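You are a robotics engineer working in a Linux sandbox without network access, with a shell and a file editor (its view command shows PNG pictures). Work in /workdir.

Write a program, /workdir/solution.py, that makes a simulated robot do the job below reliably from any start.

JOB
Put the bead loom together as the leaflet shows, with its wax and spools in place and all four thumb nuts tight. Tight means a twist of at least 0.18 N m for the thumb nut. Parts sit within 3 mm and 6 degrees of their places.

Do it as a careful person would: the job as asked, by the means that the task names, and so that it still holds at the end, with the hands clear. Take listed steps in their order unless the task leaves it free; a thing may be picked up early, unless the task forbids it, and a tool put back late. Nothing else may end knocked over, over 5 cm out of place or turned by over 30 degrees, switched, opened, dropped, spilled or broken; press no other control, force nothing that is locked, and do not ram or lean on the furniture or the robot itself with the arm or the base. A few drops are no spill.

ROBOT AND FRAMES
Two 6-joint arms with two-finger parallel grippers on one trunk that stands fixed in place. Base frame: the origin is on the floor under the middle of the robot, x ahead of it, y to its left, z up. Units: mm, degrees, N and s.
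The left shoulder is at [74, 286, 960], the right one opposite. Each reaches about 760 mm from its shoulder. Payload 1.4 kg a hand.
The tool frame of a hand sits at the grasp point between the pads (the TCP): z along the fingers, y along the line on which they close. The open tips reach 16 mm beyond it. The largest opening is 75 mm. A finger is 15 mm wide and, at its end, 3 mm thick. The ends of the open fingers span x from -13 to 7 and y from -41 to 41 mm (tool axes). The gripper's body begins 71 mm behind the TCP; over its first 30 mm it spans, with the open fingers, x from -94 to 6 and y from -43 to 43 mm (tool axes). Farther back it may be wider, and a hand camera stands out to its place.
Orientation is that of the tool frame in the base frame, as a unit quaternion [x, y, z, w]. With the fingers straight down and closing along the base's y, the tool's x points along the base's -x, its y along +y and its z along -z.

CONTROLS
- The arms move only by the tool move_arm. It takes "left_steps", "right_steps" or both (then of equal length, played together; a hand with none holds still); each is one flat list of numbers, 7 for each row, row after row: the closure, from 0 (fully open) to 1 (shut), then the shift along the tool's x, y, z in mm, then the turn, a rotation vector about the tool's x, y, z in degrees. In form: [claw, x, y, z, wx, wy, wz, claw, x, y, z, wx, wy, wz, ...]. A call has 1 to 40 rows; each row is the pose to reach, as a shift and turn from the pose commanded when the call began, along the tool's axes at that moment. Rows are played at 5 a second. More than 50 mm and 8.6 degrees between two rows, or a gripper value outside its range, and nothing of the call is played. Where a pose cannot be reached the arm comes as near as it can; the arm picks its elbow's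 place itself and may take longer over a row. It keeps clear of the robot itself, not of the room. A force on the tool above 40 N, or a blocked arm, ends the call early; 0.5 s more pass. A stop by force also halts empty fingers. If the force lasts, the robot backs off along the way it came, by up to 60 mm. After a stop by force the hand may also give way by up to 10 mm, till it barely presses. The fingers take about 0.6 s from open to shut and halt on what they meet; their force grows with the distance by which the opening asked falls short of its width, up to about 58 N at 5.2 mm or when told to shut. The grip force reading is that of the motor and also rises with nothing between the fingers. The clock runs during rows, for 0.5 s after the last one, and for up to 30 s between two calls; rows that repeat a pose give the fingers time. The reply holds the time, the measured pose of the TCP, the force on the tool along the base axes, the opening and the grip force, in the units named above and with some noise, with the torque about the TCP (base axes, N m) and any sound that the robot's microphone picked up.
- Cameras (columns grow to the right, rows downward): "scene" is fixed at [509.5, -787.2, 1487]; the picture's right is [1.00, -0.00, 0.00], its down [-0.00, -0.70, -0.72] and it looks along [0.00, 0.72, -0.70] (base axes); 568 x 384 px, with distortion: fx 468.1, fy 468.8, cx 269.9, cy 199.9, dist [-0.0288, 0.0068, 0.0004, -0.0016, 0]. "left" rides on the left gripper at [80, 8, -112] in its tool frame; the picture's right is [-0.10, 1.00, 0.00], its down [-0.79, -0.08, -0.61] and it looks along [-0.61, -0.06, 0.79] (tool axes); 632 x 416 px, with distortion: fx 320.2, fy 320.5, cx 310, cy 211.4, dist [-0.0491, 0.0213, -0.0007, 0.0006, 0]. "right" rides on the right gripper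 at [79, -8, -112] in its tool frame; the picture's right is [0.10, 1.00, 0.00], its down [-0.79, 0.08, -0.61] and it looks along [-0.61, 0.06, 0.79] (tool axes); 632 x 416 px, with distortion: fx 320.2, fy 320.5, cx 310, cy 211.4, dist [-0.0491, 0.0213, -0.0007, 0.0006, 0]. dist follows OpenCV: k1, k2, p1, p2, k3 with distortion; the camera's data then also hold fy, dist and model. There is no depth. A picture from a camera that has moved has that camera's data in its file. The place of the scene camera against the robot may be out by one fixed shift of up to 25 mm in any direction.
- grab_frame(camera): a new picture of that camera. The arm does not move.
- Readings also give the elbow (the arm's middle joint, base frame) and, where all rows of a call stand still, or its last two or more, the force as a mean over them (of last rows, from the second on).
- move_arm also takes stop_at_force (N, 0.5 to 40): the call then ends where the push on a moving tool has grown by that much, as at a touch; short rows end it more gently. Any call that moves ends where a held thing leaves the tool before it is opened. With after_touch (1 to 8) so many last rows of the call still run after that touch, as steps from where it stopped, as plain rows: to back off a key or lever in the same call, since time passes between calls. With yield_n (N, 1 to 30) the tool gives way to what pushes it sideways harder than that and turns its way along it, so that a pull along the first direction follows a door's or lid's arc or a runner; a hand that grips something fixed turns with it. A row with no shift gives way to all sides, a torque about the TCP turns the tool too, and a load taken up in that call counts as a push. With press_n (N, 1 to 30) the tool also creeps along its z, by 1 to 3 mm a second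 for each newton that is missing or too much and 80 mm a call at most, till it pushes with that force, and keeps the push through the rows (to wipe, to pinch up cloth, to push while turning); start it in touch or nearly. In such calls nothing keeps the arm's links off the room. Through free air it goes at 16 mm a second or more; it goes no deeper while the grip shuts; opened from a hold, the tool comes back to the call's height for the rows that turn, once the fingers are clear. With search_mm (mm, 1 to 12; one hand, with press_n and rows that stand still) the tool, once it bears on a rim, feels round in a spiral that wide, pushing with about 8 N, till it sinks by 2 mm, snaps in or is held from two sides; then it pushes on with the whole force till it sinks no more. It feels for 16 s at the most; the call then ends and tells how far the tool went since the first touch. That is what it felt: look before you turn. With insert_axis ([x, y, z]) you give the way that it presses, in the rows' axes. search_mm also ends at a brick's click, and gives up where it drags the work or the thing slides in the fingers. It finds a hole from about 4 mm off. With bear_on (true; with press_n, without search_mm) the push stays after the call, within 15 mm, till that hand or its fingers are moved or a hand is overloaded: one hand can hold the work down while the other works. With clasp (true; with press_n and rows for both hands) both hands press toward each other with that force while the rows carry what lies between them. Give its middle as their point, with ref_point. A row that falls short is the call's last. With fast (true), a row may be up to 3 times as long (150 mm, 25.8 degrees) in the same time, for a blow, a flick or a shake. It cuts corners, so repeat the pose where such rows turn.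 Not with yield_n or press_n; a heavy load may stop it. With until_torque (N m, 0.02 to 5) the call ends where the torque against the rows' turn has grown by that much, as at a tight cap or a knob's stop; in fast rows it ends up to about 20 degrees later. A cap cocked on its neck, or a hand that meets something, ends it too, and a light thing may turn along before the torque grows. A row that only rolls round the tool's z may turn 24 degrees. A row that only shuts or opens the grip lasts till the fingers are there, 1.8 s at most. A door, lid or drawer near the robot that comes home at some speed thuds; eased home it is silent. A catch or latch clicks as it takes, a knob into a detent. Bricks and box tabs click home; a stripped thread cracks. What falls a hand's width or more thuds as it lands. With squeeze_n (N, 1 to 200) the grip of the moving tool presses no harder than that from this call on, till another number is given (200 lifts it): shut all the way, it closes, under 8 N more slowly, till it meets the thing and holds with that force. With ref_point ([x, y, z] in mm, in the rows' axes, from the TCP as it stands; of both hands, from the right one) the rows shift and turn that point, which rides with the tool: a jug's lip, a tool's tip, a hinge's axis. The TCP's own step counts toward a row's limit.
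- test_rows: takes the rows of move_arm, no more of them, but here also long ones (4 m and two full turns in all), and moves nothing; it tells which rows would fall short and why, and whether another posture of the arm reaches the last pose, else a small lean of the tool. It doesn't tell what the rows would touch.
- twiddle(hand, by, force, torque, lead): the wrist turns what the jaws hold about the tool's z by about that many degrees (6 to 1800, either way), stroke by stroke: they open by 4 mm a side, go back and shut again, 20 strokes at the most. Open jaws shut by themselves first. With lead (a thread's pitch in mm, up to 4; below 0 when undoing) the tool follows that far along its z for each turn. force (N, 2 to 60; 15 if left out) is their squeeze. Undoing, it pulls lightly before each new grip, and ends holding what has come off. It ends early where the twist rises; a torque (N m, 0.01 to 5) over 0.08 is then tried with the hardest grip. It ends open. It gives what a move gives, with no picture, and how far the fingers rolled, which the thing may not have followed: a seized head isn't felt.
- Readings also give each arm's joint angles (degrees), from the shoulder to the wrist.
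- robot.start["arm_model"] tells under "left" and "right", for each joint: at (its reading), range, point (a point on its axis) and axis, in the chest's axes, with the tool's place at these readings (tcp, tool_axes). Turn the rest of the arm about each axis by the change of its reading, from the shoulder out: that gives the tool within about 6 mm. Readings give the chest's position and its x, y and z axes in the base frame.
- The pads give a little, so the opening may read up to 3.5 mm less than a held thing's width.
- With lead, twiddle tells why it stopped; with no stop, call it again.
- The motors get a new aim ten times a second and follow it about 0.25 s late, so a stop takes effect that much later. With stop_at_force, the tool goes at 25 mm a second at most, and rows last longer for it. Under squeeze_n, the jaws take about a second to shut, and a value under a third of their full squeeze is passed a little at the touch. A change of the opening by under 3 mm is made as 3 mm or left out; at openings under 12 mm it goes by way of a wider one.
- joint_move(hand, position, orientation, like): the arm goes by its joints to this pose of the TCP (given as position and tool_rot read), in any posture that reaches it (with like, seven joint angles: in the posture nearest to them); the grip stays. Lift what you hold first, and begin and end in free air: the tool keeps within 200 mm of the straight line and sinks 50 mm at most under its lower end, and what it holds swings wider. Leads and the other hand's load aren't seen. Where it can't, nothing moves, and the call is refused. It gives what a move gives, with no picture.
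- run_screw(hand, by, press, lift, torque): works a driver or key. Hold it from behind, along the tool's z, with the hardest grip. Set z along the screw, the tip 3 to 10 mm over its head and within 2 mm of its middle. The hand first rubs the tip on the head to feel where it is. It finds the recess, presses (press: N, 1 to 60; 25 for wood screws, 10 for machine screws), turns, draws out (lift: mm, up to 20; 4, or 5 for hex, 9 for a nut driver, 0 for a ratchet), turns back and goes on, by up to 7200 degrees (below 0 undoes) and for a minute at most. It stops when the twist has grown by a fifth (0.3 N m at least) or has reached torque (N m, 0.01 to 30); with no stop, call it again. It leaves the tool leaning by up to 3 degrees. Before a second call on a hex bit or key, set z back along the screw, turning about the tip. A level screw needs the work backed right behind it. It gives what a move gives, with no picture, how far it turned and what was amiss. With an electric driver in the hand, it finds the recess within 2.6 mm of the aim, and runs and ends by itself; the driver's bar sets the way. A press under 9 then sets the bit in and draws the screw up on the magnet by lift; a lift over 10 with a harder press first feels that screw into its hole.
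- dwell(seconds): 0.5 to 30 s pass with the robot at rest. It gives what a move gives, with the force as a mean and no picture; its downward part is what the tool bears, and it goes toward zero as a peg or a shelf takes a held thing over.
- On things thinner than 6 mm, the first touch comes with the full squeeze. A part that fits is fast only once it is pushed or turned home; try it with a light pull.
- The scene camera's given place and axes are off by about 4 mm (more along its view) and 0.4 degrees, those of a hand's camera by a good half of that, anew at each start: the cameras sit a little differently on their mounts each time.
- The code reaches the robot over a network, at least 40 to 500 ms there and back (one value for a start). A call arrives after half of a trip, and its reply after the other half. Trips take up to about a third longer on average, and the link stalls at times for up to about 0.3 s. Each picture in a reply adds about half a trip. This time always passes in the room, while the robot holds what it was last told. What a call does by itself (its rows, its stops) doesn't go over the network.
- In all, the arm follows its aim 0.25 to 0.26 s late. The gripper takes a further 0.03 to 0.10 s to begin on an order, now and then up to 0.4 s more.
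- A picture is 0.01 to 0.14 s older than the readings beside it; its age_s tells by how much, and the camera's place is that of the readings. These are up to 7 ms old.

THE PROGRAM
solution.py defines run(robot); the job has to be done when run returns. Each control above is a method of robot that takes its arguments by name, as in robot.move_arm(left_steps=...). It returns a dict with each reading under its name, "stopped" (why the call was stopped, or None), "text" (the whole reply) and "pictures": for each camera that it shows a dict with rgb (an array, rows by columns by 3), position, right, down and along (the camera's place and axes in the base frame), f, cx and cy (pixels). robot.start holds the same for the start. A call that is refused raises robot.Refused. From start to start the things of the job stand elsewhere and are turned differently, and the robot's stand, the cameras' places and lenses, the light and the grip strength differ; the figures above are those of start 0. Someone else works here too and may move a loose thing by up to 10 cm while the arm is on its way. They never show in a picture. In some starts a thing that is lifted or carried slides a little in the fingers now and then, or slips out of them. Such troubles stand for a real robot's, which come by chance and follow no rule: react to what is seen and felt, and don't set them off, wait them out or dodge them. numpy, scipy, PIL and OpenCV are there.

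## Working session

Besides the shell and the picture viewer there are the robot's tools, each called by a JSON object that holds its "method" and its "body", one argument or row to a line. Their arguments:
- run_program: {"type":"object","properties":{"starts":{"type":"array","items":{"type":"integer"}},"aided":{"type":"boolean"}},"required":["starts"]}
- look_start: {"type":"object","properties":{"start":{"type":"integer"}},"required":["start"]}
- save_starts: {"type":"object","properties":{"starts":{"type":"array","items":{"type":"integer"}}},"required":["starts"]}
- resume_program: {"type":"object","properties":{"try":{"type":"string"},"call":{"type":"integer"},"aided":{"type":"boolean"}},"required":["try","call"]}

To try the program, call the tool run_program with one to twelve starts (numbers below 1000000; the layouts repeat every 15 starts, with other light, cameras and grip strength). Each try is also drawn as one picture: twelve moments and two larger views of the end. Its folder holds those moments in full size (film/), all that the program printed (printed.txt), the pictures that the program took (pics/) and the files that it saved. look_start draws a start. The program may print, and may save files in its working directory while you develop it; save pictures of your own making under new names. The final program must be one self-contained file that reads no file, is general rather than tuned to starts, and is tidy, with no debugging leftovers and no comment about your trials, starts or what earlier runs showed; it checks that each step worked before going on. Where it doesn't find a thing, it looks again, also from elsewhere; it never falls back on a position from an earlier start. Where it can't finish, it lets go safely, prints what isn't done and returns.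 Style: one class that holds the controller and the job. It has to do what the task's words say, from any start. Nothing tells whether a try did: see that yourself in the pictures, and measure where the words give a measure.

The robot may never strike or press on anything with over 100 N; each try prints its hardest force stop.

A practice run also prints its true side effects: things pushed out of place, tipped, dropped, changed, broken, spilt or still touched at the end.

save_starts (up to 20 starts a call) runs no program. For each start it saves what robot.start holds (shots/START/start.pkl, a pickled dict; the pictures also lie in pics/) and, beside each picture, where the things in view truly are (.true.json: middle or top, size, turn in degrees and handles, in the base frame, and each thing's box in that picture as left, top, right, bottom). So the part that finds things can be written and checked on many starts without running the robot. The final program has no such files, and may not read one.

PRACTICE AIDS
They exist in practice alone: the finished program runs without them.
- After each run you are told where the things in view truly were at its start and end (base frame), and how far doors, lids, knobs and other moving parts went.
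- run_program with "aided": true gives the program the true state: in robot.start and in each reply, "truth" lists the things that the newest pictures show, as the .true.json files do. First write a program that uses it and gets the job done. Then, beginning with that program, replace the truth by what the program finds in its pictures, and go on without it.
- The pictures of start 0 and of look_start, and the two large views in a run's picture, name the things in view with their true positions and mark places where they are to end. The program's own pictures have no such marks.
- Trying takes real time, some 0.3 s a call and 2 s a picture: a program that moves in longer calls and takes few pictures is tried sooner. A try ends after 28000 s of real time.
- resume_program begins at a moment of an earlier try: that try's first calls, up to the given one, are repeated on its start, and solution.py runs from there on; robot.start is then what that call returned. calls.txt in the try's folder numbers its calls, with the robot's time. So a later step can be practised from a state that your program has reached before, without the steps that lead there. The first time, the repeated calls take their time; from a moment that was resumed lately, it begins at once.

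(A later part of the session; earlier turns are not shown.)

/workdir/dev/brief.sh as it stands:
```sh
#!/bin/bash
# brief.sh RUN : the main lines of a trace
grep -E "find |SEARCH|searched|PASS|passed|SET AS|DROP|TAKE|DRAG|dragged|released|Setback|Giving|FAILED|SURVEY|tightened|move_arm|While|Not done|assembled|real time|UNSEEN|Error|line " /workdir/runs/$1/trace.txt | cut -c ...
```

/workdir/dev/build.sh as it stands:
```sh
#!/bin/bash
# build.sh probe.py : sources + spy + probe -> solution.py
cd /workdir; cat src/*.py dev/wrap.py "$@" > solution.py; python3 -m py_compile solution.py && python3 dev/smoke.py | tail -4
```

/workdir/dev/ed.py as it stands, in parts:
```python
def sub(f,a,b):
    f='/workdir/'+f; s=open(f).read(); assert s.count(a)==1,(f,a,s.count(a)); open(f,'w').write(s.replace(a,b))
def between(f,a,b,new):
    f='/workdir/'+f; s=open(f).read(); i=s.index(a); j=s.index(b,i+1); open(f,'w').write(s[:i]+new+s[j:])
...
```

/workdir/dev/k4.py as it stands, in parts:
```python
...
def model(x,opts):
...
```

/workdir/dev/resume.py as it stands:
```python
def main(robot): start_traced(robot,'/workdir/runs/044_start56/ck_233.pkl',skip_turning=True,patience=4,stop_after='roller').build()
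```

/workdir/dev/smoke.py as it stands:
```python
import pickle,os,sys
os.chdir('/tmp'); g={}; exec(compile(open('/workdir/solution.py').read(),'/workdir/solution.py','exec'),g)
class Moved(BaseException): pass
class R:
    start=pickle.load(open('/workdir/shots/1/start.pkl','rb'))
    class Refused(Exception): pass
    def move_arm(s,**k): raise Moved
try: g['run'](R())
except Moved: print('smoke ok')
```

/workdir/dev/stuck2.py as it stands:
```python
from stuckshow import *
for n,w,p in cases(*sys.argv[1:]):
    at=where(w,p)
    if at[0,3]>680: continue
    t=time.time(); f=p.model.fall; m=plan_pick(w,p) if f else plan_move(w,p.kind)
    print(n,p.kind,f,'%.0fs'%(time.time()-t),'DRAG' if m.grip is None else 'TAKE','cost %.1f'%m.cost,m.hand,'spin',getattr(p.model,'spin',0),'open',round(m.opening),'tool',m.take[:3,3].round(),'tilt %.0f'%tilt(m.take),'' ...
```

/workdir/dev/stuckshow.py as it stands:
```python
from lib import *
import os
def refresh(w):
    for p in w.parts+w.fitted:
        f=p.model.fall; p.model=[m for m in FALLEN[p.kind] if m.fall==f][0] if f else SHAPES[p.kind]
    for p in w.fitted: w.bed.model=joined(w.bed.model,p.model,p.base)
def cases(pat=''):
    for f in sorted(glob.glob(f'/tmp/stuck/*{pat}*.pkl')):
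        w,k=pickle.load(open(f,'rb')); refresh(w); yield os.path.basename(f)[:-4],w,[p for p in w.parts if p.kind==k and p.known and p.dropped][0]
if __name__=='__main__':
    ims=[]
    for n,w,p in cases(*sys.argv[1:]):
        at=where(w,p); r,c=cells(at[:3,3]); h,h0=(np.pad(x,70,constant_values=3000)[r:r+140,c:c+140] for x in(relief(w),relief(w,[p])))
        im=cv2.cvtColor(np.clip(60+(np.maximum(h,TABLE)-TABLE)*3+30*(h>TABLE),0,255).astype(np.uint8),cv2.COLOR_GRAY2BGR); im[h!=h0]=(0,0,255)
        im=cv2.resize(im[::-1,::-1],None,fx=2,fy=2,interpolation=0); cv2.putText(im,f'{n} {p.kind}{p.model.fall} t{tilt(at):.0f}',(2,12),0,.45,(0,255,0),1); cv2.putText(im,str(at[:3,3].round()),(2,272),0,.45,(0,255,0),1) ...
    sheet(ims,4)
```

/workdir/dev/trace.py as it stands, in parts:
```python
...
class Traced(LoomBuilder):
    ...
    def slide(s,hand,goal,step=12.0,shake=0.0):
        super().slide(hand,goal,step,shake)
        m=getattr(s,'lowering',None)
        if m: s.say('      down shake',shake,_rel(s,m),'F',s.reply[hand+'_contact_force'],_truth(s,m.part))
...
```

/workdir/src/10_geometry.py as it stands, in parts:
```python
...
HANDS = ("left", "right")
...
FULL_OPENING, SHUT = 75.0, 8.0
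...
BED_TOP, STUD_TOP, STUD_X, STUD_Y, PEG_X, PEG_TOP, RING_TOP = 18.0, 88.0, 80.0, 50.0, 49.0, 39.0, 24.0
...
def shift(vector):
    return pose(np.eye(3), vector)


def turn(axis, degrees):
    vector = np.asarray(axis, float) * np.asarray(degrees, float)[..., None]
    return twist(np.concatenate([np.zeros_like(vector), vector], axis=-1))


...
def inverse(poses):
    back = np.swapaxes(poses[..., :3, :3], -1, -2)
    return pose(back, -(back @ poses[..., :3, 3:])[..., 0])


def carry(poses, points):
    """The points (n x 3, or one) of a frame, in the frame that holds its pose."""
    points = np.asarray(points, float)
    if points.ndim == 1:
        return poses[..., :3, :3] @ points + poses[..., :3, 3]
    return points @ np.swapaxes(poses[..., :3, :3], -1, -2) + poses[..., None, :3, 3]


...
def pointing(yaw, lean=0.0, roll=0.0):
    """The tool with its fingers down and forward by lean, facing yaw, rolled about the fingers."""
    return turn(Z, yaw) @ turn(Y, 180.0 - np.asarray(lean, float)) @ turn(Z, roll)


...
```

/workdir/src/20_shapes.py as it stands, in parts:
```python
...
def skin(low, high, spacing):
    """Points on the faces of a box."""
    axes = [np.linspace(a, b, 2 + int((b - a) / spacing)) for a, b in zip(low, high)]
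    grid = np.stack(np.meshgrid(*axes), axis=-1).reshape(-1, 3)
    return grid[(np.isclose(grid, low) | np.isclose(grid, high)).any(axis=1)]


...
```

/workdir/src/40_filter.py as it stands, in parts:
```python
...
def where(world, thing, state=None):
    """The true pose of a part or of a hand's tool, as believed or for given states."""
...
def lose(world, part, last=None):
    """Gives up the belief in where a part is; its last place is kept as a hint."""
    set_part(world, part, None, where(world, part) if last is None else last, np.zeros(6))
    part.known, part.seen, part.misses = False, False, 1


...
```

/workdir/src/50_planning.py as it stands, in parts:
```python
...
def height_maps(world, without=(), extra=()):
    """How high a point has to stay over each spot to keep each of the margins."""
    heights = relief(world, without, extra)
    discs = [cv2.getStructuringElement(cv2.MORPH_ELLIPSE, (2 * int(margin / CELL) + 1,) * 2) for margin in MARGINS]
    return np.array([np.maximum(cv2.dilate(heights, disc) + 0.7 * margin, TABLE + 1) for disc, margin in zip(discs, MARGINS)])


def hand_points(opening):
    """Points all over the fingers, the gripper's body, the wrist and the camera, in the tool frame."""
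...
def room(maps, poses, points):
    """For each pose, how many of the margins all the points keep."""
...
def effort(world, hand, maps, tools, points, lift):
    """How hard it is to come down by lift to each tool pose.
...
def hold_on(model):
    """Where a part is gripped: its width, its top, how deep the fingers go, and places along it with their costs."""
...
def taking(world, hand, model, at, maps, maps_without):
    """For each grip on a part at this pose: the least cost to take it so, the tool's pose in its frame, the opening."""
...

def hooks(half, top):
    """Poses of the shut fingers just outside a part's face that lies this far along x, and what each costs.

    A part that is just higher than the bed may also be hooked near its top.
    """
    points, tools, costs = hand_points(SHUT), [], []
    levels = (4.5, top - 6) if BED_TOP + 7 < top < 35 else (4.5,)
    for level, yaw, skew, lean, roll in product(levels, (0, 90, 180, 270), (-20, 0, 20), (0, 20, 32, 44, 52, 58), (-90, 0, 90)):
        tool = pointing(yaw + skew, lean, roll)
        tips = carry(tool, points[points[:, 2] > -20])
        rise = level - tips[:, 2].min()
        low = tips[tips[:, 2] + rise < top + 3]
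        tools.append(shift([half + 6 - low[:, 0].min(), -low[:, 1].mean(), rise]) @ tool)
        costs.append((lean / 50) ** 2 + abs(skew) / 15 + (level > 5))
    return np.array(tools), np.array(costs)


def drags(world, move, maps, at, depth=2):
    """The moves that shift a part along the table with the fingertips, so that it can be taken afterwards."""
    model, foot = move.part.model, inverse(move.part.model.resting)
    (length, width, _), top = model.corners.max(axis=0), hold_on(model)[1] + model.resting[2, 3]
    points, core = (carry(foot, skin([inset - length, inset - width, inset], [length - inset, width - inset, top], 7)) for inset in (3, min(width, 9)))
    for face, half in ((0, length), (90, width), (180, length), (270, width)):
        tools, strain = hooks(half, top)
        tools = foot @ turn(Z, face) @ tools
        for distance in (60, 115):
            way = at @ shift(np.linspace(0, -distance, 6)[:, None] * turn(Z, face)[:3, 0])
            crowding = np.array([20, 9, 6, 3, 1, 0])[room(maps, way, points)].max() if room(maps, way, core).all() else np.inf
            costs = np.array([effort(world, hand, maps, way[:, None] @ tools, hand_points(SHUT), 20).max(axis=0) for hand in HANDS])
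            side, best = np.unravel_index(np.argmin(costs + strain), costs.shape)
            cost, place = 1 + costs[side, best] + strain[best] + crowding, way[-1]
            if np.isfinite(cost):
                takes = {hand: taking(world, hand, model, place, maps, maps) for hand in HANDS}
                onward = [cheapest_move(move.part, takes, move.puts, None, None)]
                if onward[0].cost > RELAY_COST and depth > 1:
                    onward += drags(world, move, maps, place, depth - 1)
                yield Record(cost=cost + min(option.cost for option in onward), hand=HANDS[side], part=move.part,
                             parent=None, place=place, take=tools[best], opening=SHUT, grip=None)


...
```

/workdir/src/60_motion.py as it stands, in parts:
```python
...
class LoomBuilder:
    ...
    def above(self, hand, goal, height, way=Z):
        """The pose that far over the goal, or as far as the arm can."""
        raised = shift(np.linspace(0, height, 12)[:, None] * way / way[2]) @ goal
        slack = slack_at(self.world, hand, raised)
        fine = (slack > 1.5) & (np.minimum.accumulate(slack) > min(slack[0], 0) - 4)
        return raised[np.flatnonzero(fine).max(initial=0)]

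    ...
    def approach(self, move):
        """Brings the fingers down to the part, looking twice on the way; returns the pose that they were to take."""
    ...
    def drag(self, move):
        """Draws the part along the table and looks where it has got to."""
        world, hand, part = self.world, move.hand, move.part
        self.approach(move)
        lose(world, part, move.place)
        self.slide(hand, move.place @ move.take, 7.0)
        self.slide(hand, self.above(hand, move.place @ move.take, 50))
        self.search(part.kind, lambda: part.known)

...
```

View /workdir/v/a.png

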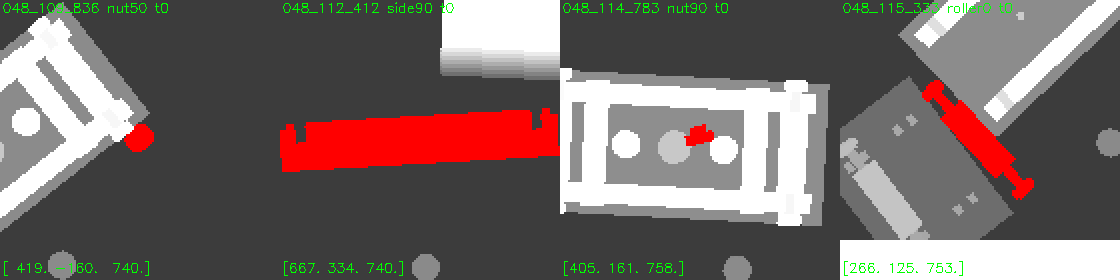

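```bash
cd /workdir/dev && cat ed.py && python3 - <<'E'
from ed import *
between(P,'def hooks(half, top):','def drags(','''def hooks(half, top, flat):
    """Poses of the shut fingers that draw a part along, and what each costs.

    They stand just outside its face that lies this far along x: low down or, if it is just higher than the bed,
    near its top. On a flat part they may also press from above.
    """
    points, tools, costs = hand_points(SHUT), [], []
    for yaw, skew, lean, roll in product((0, 90, 180, 270), (-20, 0, 20), (0, 20, 32, 44, 52, 58), (-90, 0, 90)):
        tool, cost = pointing(yaw + skew, lean, roll), (lean / 50) ** 2 + abs(skew) / 15
        tips = carry(tool, points[points[:, 2] > -20])
        for level in (4.5, top - 6) if BED_TOP + 7 < top < 35 else (4.5,):
            rise = level - tips[:, 2].min()
            low = tips[tips[:, 2] + rise < top + 3]
            tools.append(shift([half + 6 - low[:, 0].min(), -low[:, 1].mean(), rise]) @ tool)
            costs.append(cost + (level > 5))
        if flat:
            tools.append(shift((top - 6) * Z - tips[tips[:, 2] < tips[:, 2].min() + 1].mean(axis=0)) @ tool)
            costs.append(cost + 5)
    return np.array(tools), np.array(costs)


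''')
sub(P,'tools, strain = hooks(half, top)','tools, strain = hooks(half, top, model.kind in ("side", "comb") and top < 35)')
E
sed -n '/^def hooks/,/^def plan_move/p' ../src/50_planning.py | head -30; python3 stuck2.py 107_356;  python3 stuck2.py 112; grep -n "CHECKPOINT\|Setback\|searched" ../runs/048_start112/trace.txt | sed -n '/DROP/,$p' | head; grep -E "DROPPED side|searched|CHECKPOINT side" ../runs/048_start112/trace.txt | cut -c1-80 | tail -32 | head -10
```

```text
def sub(f,a,b):
    f='/workdir/'+f; s=open(f).read(); assert s.count(a)==1,(f,a,s.count(a)); open(f,'w').write(s.replace(a,b))
def between(f,a,b,new):
    f='/workdir/'+f; s=open(f).read(); i=s.index(a); j=s.index(b,i+1); open(f,'w').write(s[:i]+new+s[j:])
G,S,M,F,P,O,T='src/10_geometry.py','src/20_shapes.py','src/30_matching.py','src/40_filter.py','src/50_planning.py','src/60_motion.py','dev/trace.py'
def hooks(half, top, flat):
    """Poses of the shut fingers that draw a part along, and what each costs.

    They stand just outside its face that lies this far along x: low down or, if it is just higher than the bed,
    near its top. On a flat part they may also press from above.
    """
    points, tools, costs = hand_points(SHUT), [], []
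    for yaw, skew, lean, roll in product((0, 90, 180, 270), (-20, 0, 20), (0, 20, 32, 44, 52, 58), (-90, 0, 90)):
        tool, cost = pointing(yaw + skew, lean, roll), (lean / 50) ** 2 + abs(skew) / 15
        tips = carry(tool, points[points[:, 2] > -20])
        for level in (4.5, top - 6) if BED_TOP + 7 < top < 35 else (4.5,):
            rise = level - tips[:, 2].min()
            low = tips[tips[:, 2] + rise < top + 3]
            tools.append(shift([half + 6 - low[:, 0].min(), -low[:, 1].mean(), rise]) @ tool)
            costs.append(cost + (level > 5))
        if flat:
            tools.append(shift((top - 6) * Z - tips[tips[:, 2] < tips[:, 2].min() + 1].mean(axis=0)) @ tool)
            costs.append(cost + 5)
    return np.array(tools), np.array(costs)


def drags(world, move, maps, at, depth=2):
    """The moves that shift a part along the table with the fingertips, so that it can be taken afterwards."""
    model, foot = move.part.model, inverse(move.part.model.resting)
    (length, width, _), top = model.corners.max(axis=0), hold_on(model)[1] + model.resting[2, 3]
    points, core = (carry(foot, skin([inset - length, inset - width, inset], [length - inset, width - inset, top], 7)) for inset in (3, min(width, 9)))
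    for face, half in ((0, length), (90, width), (180, length), (270, width)):
        tools, strain = hooks(half, top, model.kind in ("side", "comb") and top < 35)
        tools = foot @ turn(Z, face) @ tools
        for distance in (60, 115):
047_107_356 side 90 8s TAKE cost inf left spin 0 open 64 tool [49.  0. 20.] tilt 34 
048_112_412 side 90 7s TAKE cost inf left spin 0 open 64 tool [49.  0. 20.] tilt 34 
[316 550s]   searched [] [([463.0, -15.0, 778.0], 90.0, 0), ([446.0, 81.0, 778.0
[316 550s] CHECKPOINT side
[329 579s] DROPPED side row 10 at [404.  23. 857.] in bed [  0. -50. 117.] -> ([
[330 580s] CHECKPOINT side
[337 609s]   searched [(0, [641.0, 334.0, 740.0], -90, np.float64(0.78)), (0, [4
[337 609s] CHECKPOINT side
[365 661s] CHECKPOINT side
[379 686s] DROPPED side row 1 at [663. 333. 893.] in bed [-259.  259.  154.] -> 
[380 688s] CHECKPOINT side
[384 702s]   searched [(90, [668.0, 334.0, 740.0], 93, None)] [([669.0, 334.0, 7
```

```bash
cd /workdir/dev && cat > /tmp/q.py <<'E'
from stuckshow import *
for n,w,p in cases(sys.argv[1]):
    at=where(w,p); model=p.model; foot=inverse(model.resting); maps=height_maps(w,[p])
    (length, width, _), top = model.corners.max(axis=0), hold_on(model)[1] + model.resting[2, 3]
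    points, core = (carry(foot, skin([inset - length, inset - width, inset], [length - inset, width - inset, top], 7)) for inset in (3, min(width, 9)))
    for face, half in ((0, length), (90, width), (180, length), (270, width)):
        tools, strain = hooks(half, top, True); tools = foot @ turn(Z, face) @ tools
        for distance in (40,60,85,115):
            way = at @ shift(np.linspace(0, -distance, 6)[:, None] * turn(Z, face)[:3, 0])
            costs = np.array([effort(w, hand, maps, way[:, None] @ tools, hand_points(SHUT), 20).max(axis=0) for hand in HANDS])
            takes = {hand: taking(w, hand, model, way[-1], maps, maps).costs.min() for hand in HANDS}
            print(face,distance,way[-1][:2,3].round(),'core',room(maps,way,core),'hook %.1f press %.1f'%(costs[:,strain<5].min(),costs[:,strain>=5].min()),{h:round(float(c),1) for h,c in takes.items()})
E
cp /tmp/q.py q_.py; python3 q_.py 112; python3 q_.py 107_356
```

```text
0 40 [669. 294.] core [5 5 5 5 5 5] hook 0.3 press 0.3 {'left': inf, 'right': inf}
0 60 [671. 274.] core [5 5 5 5 5 5] hook 0.3 press 0.3 {'left': inf, 'right': inf}
0 85 [672. 249.] core [5 5 5 5 5 4] hook 0.3 press 0.3 {'left': inf, 'right': inf}
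0 115 [674. 219.] core [5 5 5 5 4 4] hook 0.3 press 0.3 {'left': inf, 'right': inf}
90 40 [707. 336.] core [5 5 4 4 3 1] hook 0.3 press 0.3 {'left': inf, 'right': inf}
90 60 [727. 337.] core [5 4 4 1 0 0] hook 0.3 press 0.3 {'left': inf, 'right': inf}
90 85 [752. 339.] core [5 4 2 0 0 0] hook 0.3 press 0.4 {'left': inf, 'right': inf}
90 115 [782. 340.] core [5 4 0 0 0 0] hook 0.7 press 1.1 {'left': inf, 'right': inf}
180 40 [665. 374.] core [5 5 5 5 5 5] hook 0.3 press 0.3 {'left': inf, 'right': inf}
180 60 [664. 394.] core [5 5 5 5 5 5] hook 0.3 press 0.3 {'left': inf, 'right': inf}
180 85 [662. 419.] core [5 5 5 5 5 5] hook 0.3 press 0.3 {'left': inf, 'right': inf}
180 115 [660. 449.] core [5 5 5 5 5 5] hook 0.3 press 0.3 {'left': inf, 'right': inf}
270 40 [627. 331.] core [5 5 5 5 5 5] hook 0.3 press 0.3 {'left': inf, 'right': inf}
270 60 [607. 330.] core [5 5 5 5 5 5] hook 0.3 press 0.3 {'left': inf, 'right': inf}
270 85 [582. 329.] core [5 5 5 5 5 4] hook 0.3 press 0.3 {'left': 2.6, 'right': inf}
270 115 [552. 327.] core [5 5 5 5 3 0] hook 0.4 press inf {'left': 0.5, 'right': inf}
0 40 [541.  34.] core [3 3 3 3 3 3] hook 0.2 press 0.6 {'left': inf, 'right': inf}
0 60 [556.  20.] core [3 3 3 3 3 3] hook 0.5 press 0.7 {'left': inf, 'right': inf}
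0 85 [574.   3.] core [3 3 3 3 2 0] hook 0.5 press 0.9 {'left': inf, 'right': inf}
0 115 [596. -17.] core [3 3 3 2 0 0] hook 0.5 press inf {'left': inf, 'right': inf}
90 40 [538.  90.] core [3 2 0 0 0 0] hook inf press inf {'left': 0.5, 'right': inf}
90 60 [552. 105.] core [3 0 0 0 0 0] hook inf press inf {'left': 0.8, 'right': inf}
90 85 [568. 124.] core [3 0 0 0 0 4] hook inf press inf {'left': 0.9, 'right': inf}
90 115 [589. 146.] core [3 0 0 0 4 4] hook inf press inf {'left': 1.9, 'right': inf}
180 40 [482.  88.] core [3 3 3 3 3 3] hook 6.1 press 0.6 {'left': inf, 'right': inf}
180 60 [467. 101.] core [3 3 3 3 3 1] hook inf press 0.6 {'left': inf, 'right': inf}
180 85 [448. 118.] core [3 3 3 3 1 0] hook inf press 0.6 {'left': inf, 'right': inf}
180 115 [426. 138.] core [3 3 3 1 0 0] hook inf press 0.6 {'left': 0.5, 'right': inf}
270 40 [484.  31.] core [3 0 0 0 0 0] hook inf press inf {'left': inf, 'right': inf}
270 60 [471.  16.] core [3 0 0 0 0 0] hook inf press inf {'left': inf, 'right': inf}
270 85 [454.  -2.] core [3 0 0 0 0 0] hook inf press inf {'left': inf, 'right': inf}
270 115 [434. -24.] core [3 0 0 0 0 0] hook inf press inf {'left': inf, 'right': inf}
```

```bash
cd /workdir/dev && rm q_.py && python3 - <<'E'
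from ed import *
sub(P,'for distance in (60, 115):','for distance in (55, 85, 115):')
E
python3 stuck2.py 112; cat trace.py | head -70; ls ../runs/048_start111/ck_26*; ./brief.sh 048_start108 220 | sed -n '/DROPPED side/,$p' | head -9; ls ../runs/048_start108/ck_2[789]*
```

```text
048_112_412 side 90 14s DRAG cost 7.8 left spin 0 open 8 tool [  6. -46.  21.] tilt 44 [-85.  -5.]


import functools, os
SHOW=dict(take=0,bring=0,release=0,lower=1,tighten=0,recover=0,set_aside=0,search=None,survey=0,glance=None)
def _sup(b): return ' '.join(f'{p.kind[:3]}{p.fit.support*100:.0f}{"" if p.seen else "!"}' for p in b.world.parts if p.fit and p.known)
def _truth(b,part):
    P=where(b.world,part)[:3,3]; T=b.robot.things(part.kind)
    return min(T,key=lambda t:np.linalg.norm(np.array(t[0][:2])-P[:2])) if T else None
def _n(b): return len(b.robot.log)-1+getattr(b,'n0',0)
def _rel(b,m):
    if m.place is None or not hasattr(m,"parent"): return ""
    T=inverse(where(b.world,m.parent)@m.place)@where(b.world,m.part); k=m.part.kind
    return f'{T[:3,3].round(1)} a{b.departure(m)[2]:.1f}'
_last={}
def TRACE(*a):
    if a[0]=='load': _last['load']=a[1:]
    elif a[0]=='align' and a[2]>max(a[1]+.08,.42): print('        align %.2f -> %.2f'%a[1:3],a[3].round(1),a[4])
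_find=find_dropped
def find_dropped(world,view,kind):
    t=time.time(); f=_find(world,view,kind)
    print('      find',kind,'%.0fs'%(time.time()-t),f and (f.model.fall,'SEAT'*bool(f.parent),f.middle.round().tolist(),'tilt %.0f'%tilt(camera_pose(world,view.camera)@f.fit.pose),'d %.0f s %.2f q %.2f'%(np.linalg.norm(f.fit.pose[:3,3]),f.fit.support,f.quality),bool(f.sure)))
    return f
class Traced(LoomBuilder):
    skip_turning=False; stop_after=None
    def say(s,*a): print(f'[{_n(s)} {s.robot.clock:.0f}s]',*a,flush=True)
    def checkpoint(s,name):
        pickle.dump({k:v for k,v in vars(s).items() if k not in('robot','reply')}|{'n0':_n(s)},open(f'ck_{_n(s)}.pkl','wb')); s.say('CHECKPOINT',name)
    patience=None
    def persist(s,action,patience): return super().persist(action,patience if s.patience is None else s.patience)
    def search(s,kind,found):
        if found(): return
        s.say('SEARCH',kind,s.robot.things(kind))
        try: super().search(kind,found)
        finally: s.say('  searched',[(p.model.fall,where(s.world,p)[:3,3].round().tolist(),round(float(heading(where(s.world,p)))),p.fit and round(p.fit.support,2)) for p in s.world.parts if p.kind==kind and p.known],s.robot.things(kind))
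    def set_aside(s,hand):
        s.say('SET ASIDE',hand); super().set_aside(hand)
    def pass_on(s,giver):
        s.passing=s.held(giver); m=plan_pass(s.world,giver,s.passing); s.say('PASS ON cost %.1f'%m.cost,m.place[:3,3].round(),(m.place@m.take)[:3,2].round(1),'grip',m.grip[:3,3].round(),'lean %.0f'%tilt(m.grip))
        try: super().pass_on(giver)
        finally: s.say('  passed',_truth(s,s.passing)); s.passing=None
    def survey(s):
        if hasattr(s,'n0'): return
        super().survey(); s.say('SURVEY',[(p.kind,*where(s.world,p)[:2,3].round().astype(int).tolist()) for p in s.world.parts if p.known],'unknown',[p.kind for p in s.world.parts if not p.known])
    def advance(s,kind):
        if s.stop_after and STEPS.index(kind)>STEPS.index(s.stop_after): return False
        if free_seats(s.world,kind) or kind=='nut': s.checkpoint(kind)
        return super().advance(kind)
    def look(s,camera,kinds=(),picture=None):
        if picture is not None and hasattr(s,'n0'): return
        v=super().look(camera,kinds,picture)
        if not hasattr(s.robot,'beliefs'): s.robot.beliefs={}
        s.robot.beliefs[len(s.robot.log)-1]=(camera,camera_pose(s.world,camera),[((p.kind,p.model.fall) if p.model.fall else p.kind,where(s.world,p),p.seen,p.fit.support if p.fit else None) for p in s.world.parts if p.known])
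        p=getattr(s,'passing',None)
        if p: s.say('    pass look',camera,p.seen,p.fit and (round(p.fit.support,2),p.fit.count),untwist(where(s.world,p)@getattr(p.model,'lie',np.eye(4))).round(1),_truth(s,p))
        return v
    def take(s,m):
        y=m.take[:3,1]
        s.say(f'TAKE {m.part.kind}{m.part.model.fall or ""} {m.hand} cost {m.cost:.1f} lean {tilt(m.grip):.0f} grip {m.grip[:3,3].round()} askew {"" if m.part.model.round else np.degrees(np.arcsin(y[[0,2]])).round()} at {where(s.world,m.part)[:3,3].round()} -> {"seat" if m.parent else "SPOT"} {"" if m.place is None else m.place[:2,3].round()} true',_truth(s,m.part))
        super().take(m); s.say('  taken, width',s.world.opening[m.hand],_truth(s,m.part))
    def drag(s,m):
        s.say(f'DRAG {m.hand} cost {m.cost:.1f} lean {tilt(m.take):.0f} at {where(s.world,m.part)[:3,3].round()} -> {m.place[:2,3].round()} joints',joints_for(s.world.arms[m.hand],where(s.world,m.part)@m.take)[0].round(),'true',_truth(s,m.part))
        super().drag(m); s.say('  dragged to',where(s.world,m.part)[:3,3].round(),heading(where(s.world,m.part)).round(),_truth(s,m.part))
    def reach(s,hand,goal,*a):
        n=_n(s); super().reach(hand,goal,*a)
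        s.say('  reached in',_n(s)-n,_sup(s),'err',(where(s.world,hand)[:3,3]-goal[:3,3]).round(1),'elbow %.0f'%joints_for(s.world.arms[hand],s.world.read[hand])[0][2])
    def watch_load(s,m):
        super().watch_load(m); p=m.part
        s.say('    load',' '.join(f'{b:.2f}/{c}'+'*'*(a==_last['load'][1]) for a,b,c in _last['load'][0]) if p.fit else None,'' if p.seen else 'UNSEEN','in hand',untwist(m.grip@p.base@twist(s.world.mean[p.slot])).round(1) if hasattr(m,'grip') else '','rel',_rel(s,m),'bed',f'{s.world.bed.fit.support:.2f}' if s.world.bed.fit else None,_truth(s,p))
    def settle(s,hand,goal):
        n=_n(s); super().settle(hand,goal)
../runs/048_start111/ck_262.pkl
../runs/048_start111/ck_266.pkl
[279 533s] DROPPED side row 7 at [453.  59. 864.] in bed [-31.  15. 124.] -> ([480.0, 132.0, 760.0], 130.0, 117)
Setback: the arm was stopped on its way.
[280 534s] SEARCH side [([480.0, 132.0, 760.0], 130.0, 117), ([661.0, -16.0, 763.0], -46.0, 0)]
      find side 32s (90, '', [[-1.0, -1.0, -0.0, 485.0], [1.0, -1.0, -0.0, 131.0], [0.0, -0.0, 1.0, 750.0], [0.0, 0.0, 0.0, 1.0]], 'tilt 0', 'd 310 s 0.66 q 1.05', False)
      find side 35s (90, '', [[-1.0, -1.0, -0.0, 479.0], [1.0, -1.0, -0.0, 137.0], [0.0, -0.0, 1.0, 749.0], [0.0, 0.0, 0.0, 1.0]], 'tilt 0', 'd 340 s 0.62 q 1.16', True)
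[284 549s]   searched [(0, [661.0, -14.0, 740.0], -46, np.float64(0.72)), (90, [480.0, 137.0, 740.0], 130, None)] [([480.0, 132.0, 760.0], 130.0, 117), ([661.0, -16.0, 763.0], -46.0, 0)]
Setback: a side can't be reached.
[284 549s] SEARCH side [([480.0, 132.0, 760.0], 130.0, 117), ([661.0, -16.0, 763.0], -46.0, 0)]
      find side 19s (90, '', [[1.0, 1.0, -0.0, 489.0], [-1.0, 1.0, 0.0, 126.0], [0.0, 0.0, 1.0, 749.0], [0.0, 0.0, 0.0, 1.0]], 'tilt 0', 'd 310 s 0.51 q 0.87', False)
../runs/048_start108/ck_280.pkl
../runs/048_start108/ck_284.pkl
../runs/048_start108/ck_288.pkl
../runs/048_start108/ck_292.pkl
../runs/048_start108/ck_296.pkl
```

```bash
cd /workdir && sed -n 70,140p dev/trace.py | grep -n "start_traced" -A12 | head -30; echo "def main(robot): start_traced(robot,'/workdir/runs/048_start111/ck_262.pkl',skip_turning=True,patience=4,stop_after='side').build()" > dev/resume.py; dev/build.sh dev/trace.py dev/resume.py
```

```text
35:def start_traced(robot,checkpoint=None,**flags):
36-    if checkpoint:
37-        b=Traced.__new__(Traced); vars(b).update(pickle.load(open(checkpoint,'rb'))); b.robot=robot; b.reply=robot.start; print('RESUMED',b.n0)
38-        w=b.world; robot.start=dict(robot.start,pictures=dict.fromkeys(['scene',*HANDS],1))
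39-        if not hasattr(w,'first_read'): w.first_read=dict(w.read); w.bare=np.pad(w.bare,((0,20),(20,20)))
40-        if not hasattr(w,'mishaps'): w.mishaps=[]
41-        if not hasattr(w,'fitted'):
42-            w.fitted=[]
43-            for p in w.parts: p.turned=0.0
44-        if not hasattr(b,'errand'): b.errand=(None,None)
45-        for p in w.parts+w.fitted:
46-            f=getattr(p.model,'fall',0); p.model=[m for m in FALLEN[p.kind] if m.fall==f][0] if f else SHAPES[p.kind]
47-            if not hasattr(p,'dropped'): p.dropped=bool(p.misses and not p.known)
real time 0 cpu 1
smoke ok
```

{"method": "resume_program", "body": {
  "try": "048_start111",
  "call": 262,
  "aided": true
}}

```text
start 111: the program ran to its end; ended at 1006 s after 178 calls; force stops 0; side effects: none; picture: runs/049_start111/film.png
truly, at the start (base frame, mm): loom bed middle [465.0, 147.0, 784.0], turned 90.0 degrees; thread wax middle [299.0, 181.0, 750.0], turned -136.0 degrees; warp spool middle [443.0, -202.0, 760.0], turned -39.0 degrees; loom side middle [633.0, 282.0, 763.0], turned -104.0 degrees; warp roller middle [477.0, 470.0, 763.0], turned -89.0 degrees; comb bar middle [450.0, -86.0, 749.0], turned -47.0 degrees; warp spool middle [336.0, -8.0, 760.0], turned -2.0 degrees; loom side middle [631.0, -14.0, 763.0], turned -94.0 degrees; warp roller middle [478.0, 410.0, 763.0], turned -89.0 degrees; comb bar middle [545.0, -173.0, 749.0], turned -16.0 degrees; thumb nut middle [264.0, -12.0, 748.0], turned 54.0 degrees; thumb nut middle [305.0, -77.0, 748.0], turned 151.0 degrees; thumb nut middle [299.0, 275.0, 748.0], turned 69.0 degrees; thumb nut middle [412.0, -276.0, 748.0], turned -105.0 degrees; roller rest middle [478.0, 441.0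, 753.0], turned -89.0 degrees
truly, at the end (base frame, mm): loom bed middle [465.0, 147.0, 784.0], turned 90.0 degrees; thread wax middle [466.0, 147.0, 768.0], turned 28.0 degrees; warp spool middle [465.0, 196.0, 778.0], turned 40.0 degrees; loom side middle [415.0, 148.0, 781.0], turned 90.0 degrees; warp roller middle [477.0, 470.0, 763.0], turned -89.0 degrees; comb bar middle [454.0, -93.0, 749.0], turned -56.0 degrees; warp spool middle [465.0, 98.0, 778.0], turned 0.0 degrees; loom side middle [516.0, 148.0, 781.0], turned -90.0 degrees; warp roller middle [478.0, 410.0, 763.0], turned -89.0 degrees; comb bar middle [545.0, -173.0, 749.0], turned -16.0 degrees; thumb nut middle [264.0, -12.0, 748.0], turned 54.0 degrees; thumb nut middle [305.0, -77.0, 748.0], turned 151.0 degrees; thumb nut middle [299.0, 275.0, 748.0], turned 69.0 degrees; thumb nut middle [412.0, -276.0, 748.0], turned -105.0 degrees; roller rest middle [478.0, 441.0, 753.0], turned -89.0 degrees
Not done: 2 x roller not in place; 2 x comb not in place; 4 x nut not in place; 4 x nut not tight.
real time 563 cpu 254
```

```bash
cd /workdir && cat > dev/short.sh <<'E'
#!/bin/bash
# short.sh RUN [width] : brief.sh with matrices shortened
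/workdir/dev/brief.sh $1 400 | sed -E 's/\[\[[^]]*, ([-0-9.]+)\], \[[^]]*, ([-0-9.]+)\], \[[^]]*, ([-0-9.]+)\], \[0.0, 0.0, 0.0, 1.0\]\]/\1 \2 \3/; s/np.float64//g; s/\.0\b//g' | cut -c1-${2:-190}
E
chmod +x dev/short.sh; dev/short.sh 049_start111 | head -24
```

```text
[262 0s] SEARCH side []
      find side 13s (90, '', 685 261 749, 'tilt 0', 'd 333 s 0.79 q 1.56', True)
      find side 14s (90, '', 686 260 749, 'tilt 0', 'd 342 s 0.79 q 1.56', True)
[266 508s]   searched [(0, [633, -14, 740], -94, (0.76)), (90, [686, 260, 740], 87, None)] []
[266 508s] DRAG left cost 28.7 lean 32 at [686. 260. 740.] -> [571. 267.] joints [-1. 67. 58. 23. 88. 87.] true None
[276 555s] SEARCH side []
      find side 13s (90, '', 677 261 749, 'tilt 0', 'd 372 s 0.78 q 1.39', False)
      find side 13s (90, '', 677 261 749, 'tilt 0', 'd 346 s 0.79 q 1.57', True)
[280 573s]   searched [(0, [633, -14, 740], -94, (0.75)), (90, [677, 261, 740], 86, None)] []
[280 573s]   dragged to [677. 261. 740.] 86 None
[280 573s] DRAG left cost 25.2 lean 32 at [677. 261. 740.] -> [593. 266.] joints [-1. 65. 62. 21. 88. 86.] true None
[290 614s] SEARCH side []
      find side 13s (90, '', 668 261 749, 'tilt 0', 'd 353 s 0.79 q 1.66', True)
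      find side 12s (90, '', 668 261 749, 'tilt 0', 'd 342 s 0.79 q 1.70', True)
[294 632s]   searched [(0, [633, -14, 740], -94, (0.72)), (90, [668, 261, 740], 85, None)] []
[294 632s]   dragged to [668. 261. 740.] 85 None
[294 632s] DRAG left cost 19.2 lean 32 at [668. 261. 740.] -> [584. 268.] joints [-1. 63. 66. 19. 87. 85.] true None
[304 670s] SEARCH side []
      find side 14s (90, '', 662 261 749, 'tilt 0', 'd 355 s 0.79 q 1.67', True)
      find side 13s (90, '', 662 261 749, 'tilt 0', 'd 347 s 0.80 q 1.70', True)
[308 688s]   searched [(0, [633, -14, 740], -94, (0.73)), (90, [661, 262, 740], 86, None)] []
[308 688s]   dragged to [661. 262. 740.] 86 None
[308 688s] DRAG left cost 28.9 lean 32 at [661. 262. 740.] -> [577. 268.] joints [-1. 61. 70. 17. 87. 85.] true None
[318 727s] SEARCH side []
```

```bash
cd /workdir && dev/short.sh 049_start111 | grep -E "DRAG|dragged|TAKE|PASS|released" | tail -n +7 | cut -c1-150; sed -n 1,40p dev/wrap.py; ls runs/049_start111 | head -20
```

```text
[308 688s] DRAG left cost 28.9 lean 32 at [661. 262. 740.] -> [577. 268.] joints [-1. 61. 70. 17. 87. 85.] true None
[322 745s]   dragged to [651. 262. 740.] 87 None
[322 745s] DRAG left cost 28 lean 32 at [651. 262. 740.] -> [566. 266.] joints [-0. 70. 53. 25. 88. 87.] true None
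[334 800s]   dragged to [586. 266. 740.] 87 None
[334 800s] TAKE side90 left cost 5.1 lean 20 grip [41.  0. 20.] askew [0. 0.] at [586. 266. 740.] -> SPOT  true None
[343 830s] PASS ON cost 4.7 [376. -17. 901.] [ 0.5  0.5 -0.7] grip [41.  0. 39.] lean 8
[374 891s]   released sid72 sid78 com77 com73 nut57 None bed []
[374 891s] TAKE side right cost 2.3 lean 32 grip [-29.   0.  39.] askew [0. 0.] at [ 346. -317.  740.] -> seat [  0. -50.] true None
[406 944s]   released bed63 res75 rol50 rol39 nut70 ([415, 148, 781], 90, 0) bed [([465, 147, 784], 90, 0)]
[406 944s] TAKE side right cost 7 lean 55 grip [-30.   0.  36.] askew [ -0. -16.] at [632. -12. 740.] -> seat [ 0. 50.] true ([631, -15, 763], -94, 0)
[439 1001s]   released bed60 res78 rol55 rol52 nut68 ([516, 148, 781], -90, 0) bed [([465, 147, 784], 90, 0)]


import pickle, time, traceback
np.set_printoptions(linewidth=200, suppress=True, precision=2)
KIND={'loom bed':'bed','thread wax':'wax','warp spool':'spool','loom side':'side','warp roller':'roller','comb bar':'comb','thumb nut':'nut','roller rest':'rest','leaflet':'leaflet'}
class Spy:
    def __init__(s, robot):
        s.robot=robot; s.start=robot.start; s.Refused=robot.Refused; s.log=[('start',{},robot.start)]; s.truth=robot.start.get('truth'); s.clock=0
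    def __getattr__(s, name):
        f=getattr(s.robot,name)
        def call(**k):
            r=f(**k); s.log.append((name,k,r)); s.truth=r.get('truth') or s.truth; s.clock=r.get('clock',s.clock)
            n=note(r)
            if name!='grab_frame' and (n or r.get('stopped')): print(f'      [{len(s.log)-1}] {name}',r.get('stopped'),n)
            return r
        return call
    def things(s,kind): return [(t['centre'],t['yaw'],t['tilt']) for t in s.truth or [] if KIND.get(t['name'])==kind]
def note(r):
    return [l for l in r['text'].split('\n') if l.strip() and not l.startswith(('left_','right_','chest','clock')) and 'joints allow' not in l]
def run(robot):
    spy=Spy(robot); spy.beliefs={}; T0=time.time()
    import sys,re; out=sys.stdout; sys.stdout=open('trace.txt','w')
    try: main(spy)
    except Exception: traceback.print_exc(file=sys.stdout)
    finally:
        sys.stdout.close(); sys.stdout=out
        for l in open('trace.txt'):
            if re.search('Setback|Giving|FAILED|move_arm|While|Not done|assembled|Error|line |NOTE',l) and 'torque grew' not in l and 'stopped on its way' not in l: print(l.strip()[:150])
        for name,k,r in spy.log[1:]:
            for p in (r.get('pictures') or {}).values(): p['rgb']=cv2.imencode('.png',np.asarray(p['rgb']))[1]
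        data=pickle.dumps((spy.log,vars(spy).get('beliefs')))
        for i in range(0,len(data),30000000): open('log.pkl'+('.%d'%(i//30000000) if i else ''),'wb').write(data[i:i+30000000])
        print('real time %.0f cpu %.0f'%(time.time()-T0,time.process_time()))
calls.txt
ck_262.pkl
ck_266.pkl
ck_280.pkl
ck_294.pkl
ck_308.pkl
ck_322.pkl
ck_334.pkl
ck_374.pkl
ck_406.pkl
film
film.png
log.pkl
pics
printed.txt
solution.py
trace.txt
```

```bash
cd /workdir/dev && grep -n "def " lib.py | head -20; cat > /tmp/q.py <<'E'
from lib import *
log,bel=load('049_start111') if 'load' in globals() else pickle.load(open('/workdir/runs/049_start111/log.pkl','rb'))
for i in list(range(8,15))+list(range(22,29)):
    n,k,r=log[i]
    if n=='move_arm': print(i+262,len(k.get('left_steps',[]))//7,np.round(r['left_position']),np.round(r['left_contact_force']))
E
cp /tmp/q.py q_.py; python3 q_.py; rm q_.py
```

```text
5:def true_pose(t):
8:def layout(s):
14:def start_of(s): return pickle.load(open(f'/workdir/shots/{s}/start.pkl','rb'))
15:def overlay(world,view,k=2):
24:def sheet(ims,cols,sc=1,name='/workdir/v/a.png'):
30:def compare(world,truth):
271 4 [687. 263. 780.] [-5.  0.  2.]
272 3 [689. 264. 780.] [4. 1. 2.]
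273 3 [690. 264. 779.] [-10.  -1.   4.]
274 3 [688. 264. 780.] [3. 0. 3.]
275 16 [570. 268. 770.] [ 4.  0. -2.]
276 5 [570. 269. 820.] [-4.  0. -2.]
285 4 [679. 265. 780.] [1. 0. 2.]
286 3 [680. 263. 780.] [-0.  0.  2.]
287 3 [682. 264. 780.] [ 2. -0.  2.]
288 3 [682. 263. 779.] [-4. -0.  4.]
289 12 [592. 267. 768.] [ 6. -0. -2.]
290 5 [592. 268. 819.] [ 1.  0. -1.]
```

```bash
cd /workdir/dev && python3 - <<'E'
from ed import *
sub(P,'''    """Poses of the shut fingers that draw a part along, and what each costs.

    They stand just outside its face that lies this far along x: low down or, if it is just higher than the bed,
    near its top. On a flat part they may also press from above.
    """
    points, tools, costs = hand_points(SHUT), [], []
''','''    """Poses of the shut fingers that draw a part along, what each costs, and whether it presses on the part.

    They stand just outside its face that lies this far along x: low down or, if it is just higher than the bed,
    near its top. On a flat part they may also press from above.
    """
    points, ways = hand_points(SHUT), []
''')
sub(P,'''            tools.append(shift([half + 6 - low[:, 0].min(), -low[:, 1].mean(), rise]) @ tool)
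            costs.append(cost + (level > 5))
        if flat:
            tools.append(shift((top - 6) * Z - tips[tips[:, 2] < tips[:, 2].min() + 1].mean(axis=0)) @ tool)
            costs.append(cost + 5)
    return np.array(tools), np.array(costs)
''','''            ways.append((shift([half + 6 - low[:, 0].min(), -low[:, 1].mean(), rise]) @ tool, cost + (level > 5), False))
        if flat:
            ways.append((shift(top * Z - tips[tips[:, 2] < tips[:, 2].min() + 1].mean(axis=0)) @ tool, cost + 5, True))
    return map(np.array, zip(*ways))
''')
sub(P,'tools, strain = hooks(','tools, strain, presses = hooks(')
sub(P,'opening=SHUT, grip=None)','opening=SHUT, grip=None, presses=presses[best])')
sub(O,'''        self.approach(move)
        lose(world, part, move.place)
        self.slide(hand, move.place @ move.take, 7.0)
''','''        start = self.approach(move)
        lose(world, part, move.place)
        give = move.presses * (np.linalg.norm(start[:2, 3] - world.arms[hand].base[:2]) / 105) ** 2
        for goal in [start] * int(move.presses) + [move.place @ move.take]:
            self.slide(hand, shift(-give * Z) @ goal, 7.0)
''')
E
cd ..; dev/build.sh dev/trace.py dev/resume.py
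```

```text
real time 0 cpu 1
smoke ok
```

{"method": "resume_program", "body": {
  "try": "048_start111",
  "call": 262,
  "aided": true
}}

```text
start 111: the program ran to its end; ended at 900 s after 153 calls; force stops 0; side effects: none; picture: runs/050_start111/film.png
truly, at the start (base frame, mm): loom bed middle [465.0, 147.0, 784.0], turned 90.0 degrees; thread wax middle [299.0, 181.0, 750.0], turned -136.0 degrees; warp spool middle [443.0, -202.0, 760.0], turned -39.0 degrees; loom side middle [633.0, 282.0, 763.0], turned -104.0 degrees; warp roller middle [477.0, 470.0, 763.0], turned -89.0 degrees; comb bar middle [450.0, -86.0, 749.0], turned -47.0 degrees; warp spool middle [336.0, -8.0, 760.0], turned -2.0 degrees; loom side middle [631.0, -14.0, 763.0], turned -94.0 degrees; warp roller middle [478.0, 410.0, 763.0], turned -89.0 degrees; comb bar middle [545.0, -173.0, 749.0], turned -16.0 degrees; thumb nut middle [264.0, -12.0, 748.0], turned 54.0 degrees; thumb nut middle [305.0, -77.0, 748.0], turned 151.0 degrees; thumb nut middle [299.0, 275.0, 748.0], turned 69.0 degrees; thumb nut middle [412.0, -276.0, 748.0], turned -105.0 degrees; roller rest middle [478.0, 441.0, 753.0], turned -89.0 degrees
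truly, at the end (base frame, mm): loom bed middle [465.0, 147.0, 784.0], turned 90.0 degrees; thread wax middle [466.0, 147.0, 768.0], turned 28.0 degrees; warp spool middle [465.0, 196.0, 778.0], turned 40.0 degrees; loom side middle [416.0, 148.0, 781.0], turned 90.0 degrees; warp roller middle [477.0, 470.0, 763.0], turned -89.0 degrees; comb bar middle [454.0, -93.0, 749.0], turned -56.0 degrees; warp spool middle [465.0, 98.0, 778.0], turned 0.0 degrees; loom side middle [515.0, 148.0, 781.0], turned -90.0 degrees; warp roller middle [478.0, 410.0, 763.0], turned -89.0 degrees; comb bar middle [545.0, -173.0, 749.0], turned -16.0 degrees; thumb nut middle [264.0, -12.0, 748.0], turned 54.0 degrees; thumb nut middle [305.0, -77.0, 748.0], turned 151.0 degrees; thumb nut middle [299.0, 275.0, 748.0], turned 69.0 degrees; thumb nut middle [412.0, -276.0, 748.0], turned -105.0 degrees; roller rest middle [478.0, 441.0, 753.0], turned -89.0 degrees
Not done: 2 x roller not in place; 2 x comb not in place; 4 x nut not in place; 4 x nut not tight.
real time 444 cpu 181
```

```bash
cd /workdir && dev/short.sh 050_start111 | grep -E "DRAG|dragged|TAKE|PASS|released|Setb" | cut -c1-150
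```

```text
[266 508s] DRAG left cost 28.4 lean 32 at [685. 261. 740.] -> [570. 267.] joints [-1. 66. 58. 24. 88. 87.] true None
[280 573s]   dragged to [660. 262. 740.] 86 None
[280 573s] DRAG left cost 28.7 lean 32 at [660. 262. 740.] -> [575. 267.] joints [-1. 60. 71. 18. 88. 86.] true None
[293 629s]   dragged to [651. 262. 740.] 86 None
[293 629s] DRAG left cost 27.2 lean 32 at [651. 262. 740.] -> [567. 268.] joints [-0. 71. 52. 25. 88. 86.] true None
[305 685s]   dragged to [586. 267. 740.] 86 None
[305 685s] TAKE side90 left cost 4.6 lean 26 grip [41.  0. 20.] askew [0. 0.] at [586. 267. 740.] -> SPOT  true None
[314 715s] PASS ON cost 6.2 [ 304. -101.  999.] [ 0.5  0.4 -0.7] grip [41.  0. 39.] lean 8
[342 777s]   released sid71 sid79 com75 com74 nut59 None bed []
[342 777s] TAKE side right cost 2.3 lean 32 grip [-29.   0.  39.] askew [0. 0.] at [ 345. -316.  739.] -> seat [  0. -50.] true None
[375 830s]   released bed62 res76 rol53 rol39 nut69 ([415, 148, 781], 90, 0) bed [([465, 147, 784], 90, 0)]
[375 830s] TAKE side right cost 7.1 lean 55 grip [-30.   0.  36.] askew [ -0. -16.] at [634. -14. 740.] -> seat [ 0. 50.] true ([631, -15, 763], -94, 
[414 895s]   released bed60 res78 rol54 rol50 nut68 ([515, 148, 781], -90, 0) bed [([465, 147, 784], 90, 0)]
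```

```bash
cd /workdir/dev && python3 - <<'E'
from ed import *
sub(P,'''draw a part along, what each costs, and whether it presses on the part.''','''draw a part along, and what each costs.''')
sub(P,'''@ tool, cost + (level > 5), False))''','''@ tool, cost + (level > 5)))''')
sub(P,'''shift(top * Z - tips[tips[:, 2] < tips[:, 2].min() + 1].mean(axis=0)) @ tool, cost + 5, True))''','''shift((top - 6) * Z - tips[tips[:, 2] < tips[:, 2].min() + 1].mean(axis=0)) @ tool, cost + 30))''')
sub(P,'''On a flat part they may also press from above.''','''As a last resort they stroke a flat part from above.''')
sub(P,'tools, strain, presses = hooks(','tools, strain = hooks(')
sub(P,'opening=SHUT, grip=None, presses=presses[best])','opening=SHUT, grip=None)')
sub(O,'''        start = self.approach(move)
        lose(world, part, move.place)
        give = move.presses * (np.linalg.norm(start[:2, 3] - world.arms[hand].base[:2]) / 105) ** 2
        for goal in [start] * int(move.presses) + [move.place @ move.take]:
            self.slide(hand, shift(-give * Z) @ goal, 7.0)
''','''        self.approach(move)
        lose(world, part, move.place)
        self.slide(hand, move.place @ move.take, 7.0)
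''')
E
cd ..; echo "def main(robot): start_traced(robot,'/workdir/runs/048_start108/ck_280.pkl',skip_turning=True,patience=3,stop_after='side').build()" > dev/resume.py; dev/build.sh dev/trace.py dev/resume.py
```

```text
real time 0 cpu 1
smoke ok
```

{"method": "resume_program", "body": {
  "try": "048_start108",
  "call": 280,
  "aided": true
}}

```text
start 108: the program ran to its end; ended at 648 s after 17 calls; force stops 0; side effects: none; picture: runs/051_start108/film.png
truly, at the start (base frame, mm): loom bed middle [462.0, 23.0, 784.0], turned 132.0 degrees; thread wax middle [494.0, -273.0, 750.0], turned -11.0 degrees; warp spool middle [313.0, -128.0, 760.0], turned 122.0 degrees; loom side middle [444.0, 217.0, 763.0], turned 144.0 degrees; warp roller middle [207.0, 233.0, 763.0], turned -57.0 degrees; comb bar middle [593.0, -210.0, 749.0], turned -35.0 degrees; warp spool middle [720.0, -208.0, 760.0], turned 71.0 degrees; loom side middle [660.0, -16.0, 763.0], turned -44.0 degrees; warp roller middle [240.0, 183.0, 763.0], turned -57.0 degrees; comb bar middle [650.0, -416.0, 749.0], turned -120.0 degrees; thumb nut middle [293.0, 16.0, 748.0], turned 124.0 degrees; thumb nut middle [287.0, -76.0, 748.0], turned 44.0 degrees; thumb nut middle [337.0, -21.0, 748.0], turned 59.0 degrees; thumb nut middle [373.0, -59.0, 748.0], turned 96.0 degrees; roller rest middle [223.0, 209.0, 753.0], turned -57.0 degrees
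truly, at the end (base frame, mm): loom bed middle [462.0, 23.0, 784.0], turned 132.0 degrees; thread wax middle [462.0, 23.0, 768.0], turned -76.0 degrees; warp spool middle [430.0, 60.0, 778.0], turned -5.0 degrees; loom side middle [480.0, 132.0, 760.0], turned 130.0 degrees; warp roller middle [207.0, 233.0, 763.0], turned -57.0 degrees; comb bar middle [594.0, -211.0, 749.0], turned -34.0 degrees; warp spool middle [494.0, -13.0, 778.0], turned 67.0 degrees; loom side middle [661.0, -16.0, 763.0], turned -46.0 degrees; warp roller middle [240.0, 183.0, 763.0], turned -57.0 degrees; comb bar middle [650.0, -416.0, 749.0], turned -120.0 degrees; thumb nut middle [293.0, 16.0, 748.0], turned 124.0 degrees; thumb nut middle [287.0, -76.0, 748.0], turned 44.0 degrees; thumb nut middle [337.0, -21.0, 748.0], turned 59.0 degrees; thumb nut middle [372.0, -60.0, 748.0], turned 95.0 degrees; sealed bead pot middle [354.0, 651.0, 779.0], turned -45.0 degrees; sealed bead pot middle [424.0, 594.0, 779.0], turned -45.0 degrees
Setback: a side can't be reached.
Setback: a side can't be reached.
Setback: a side can't be reached.
Setback: a side can't be reached.
Giving up: a side can't be reached.
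Not done: 2 x side not in place; 2 x roller not in place; 2 x comb not in place; 4 x nut not in place; 4 x nut not tight.
real time 137 cpu 91
```

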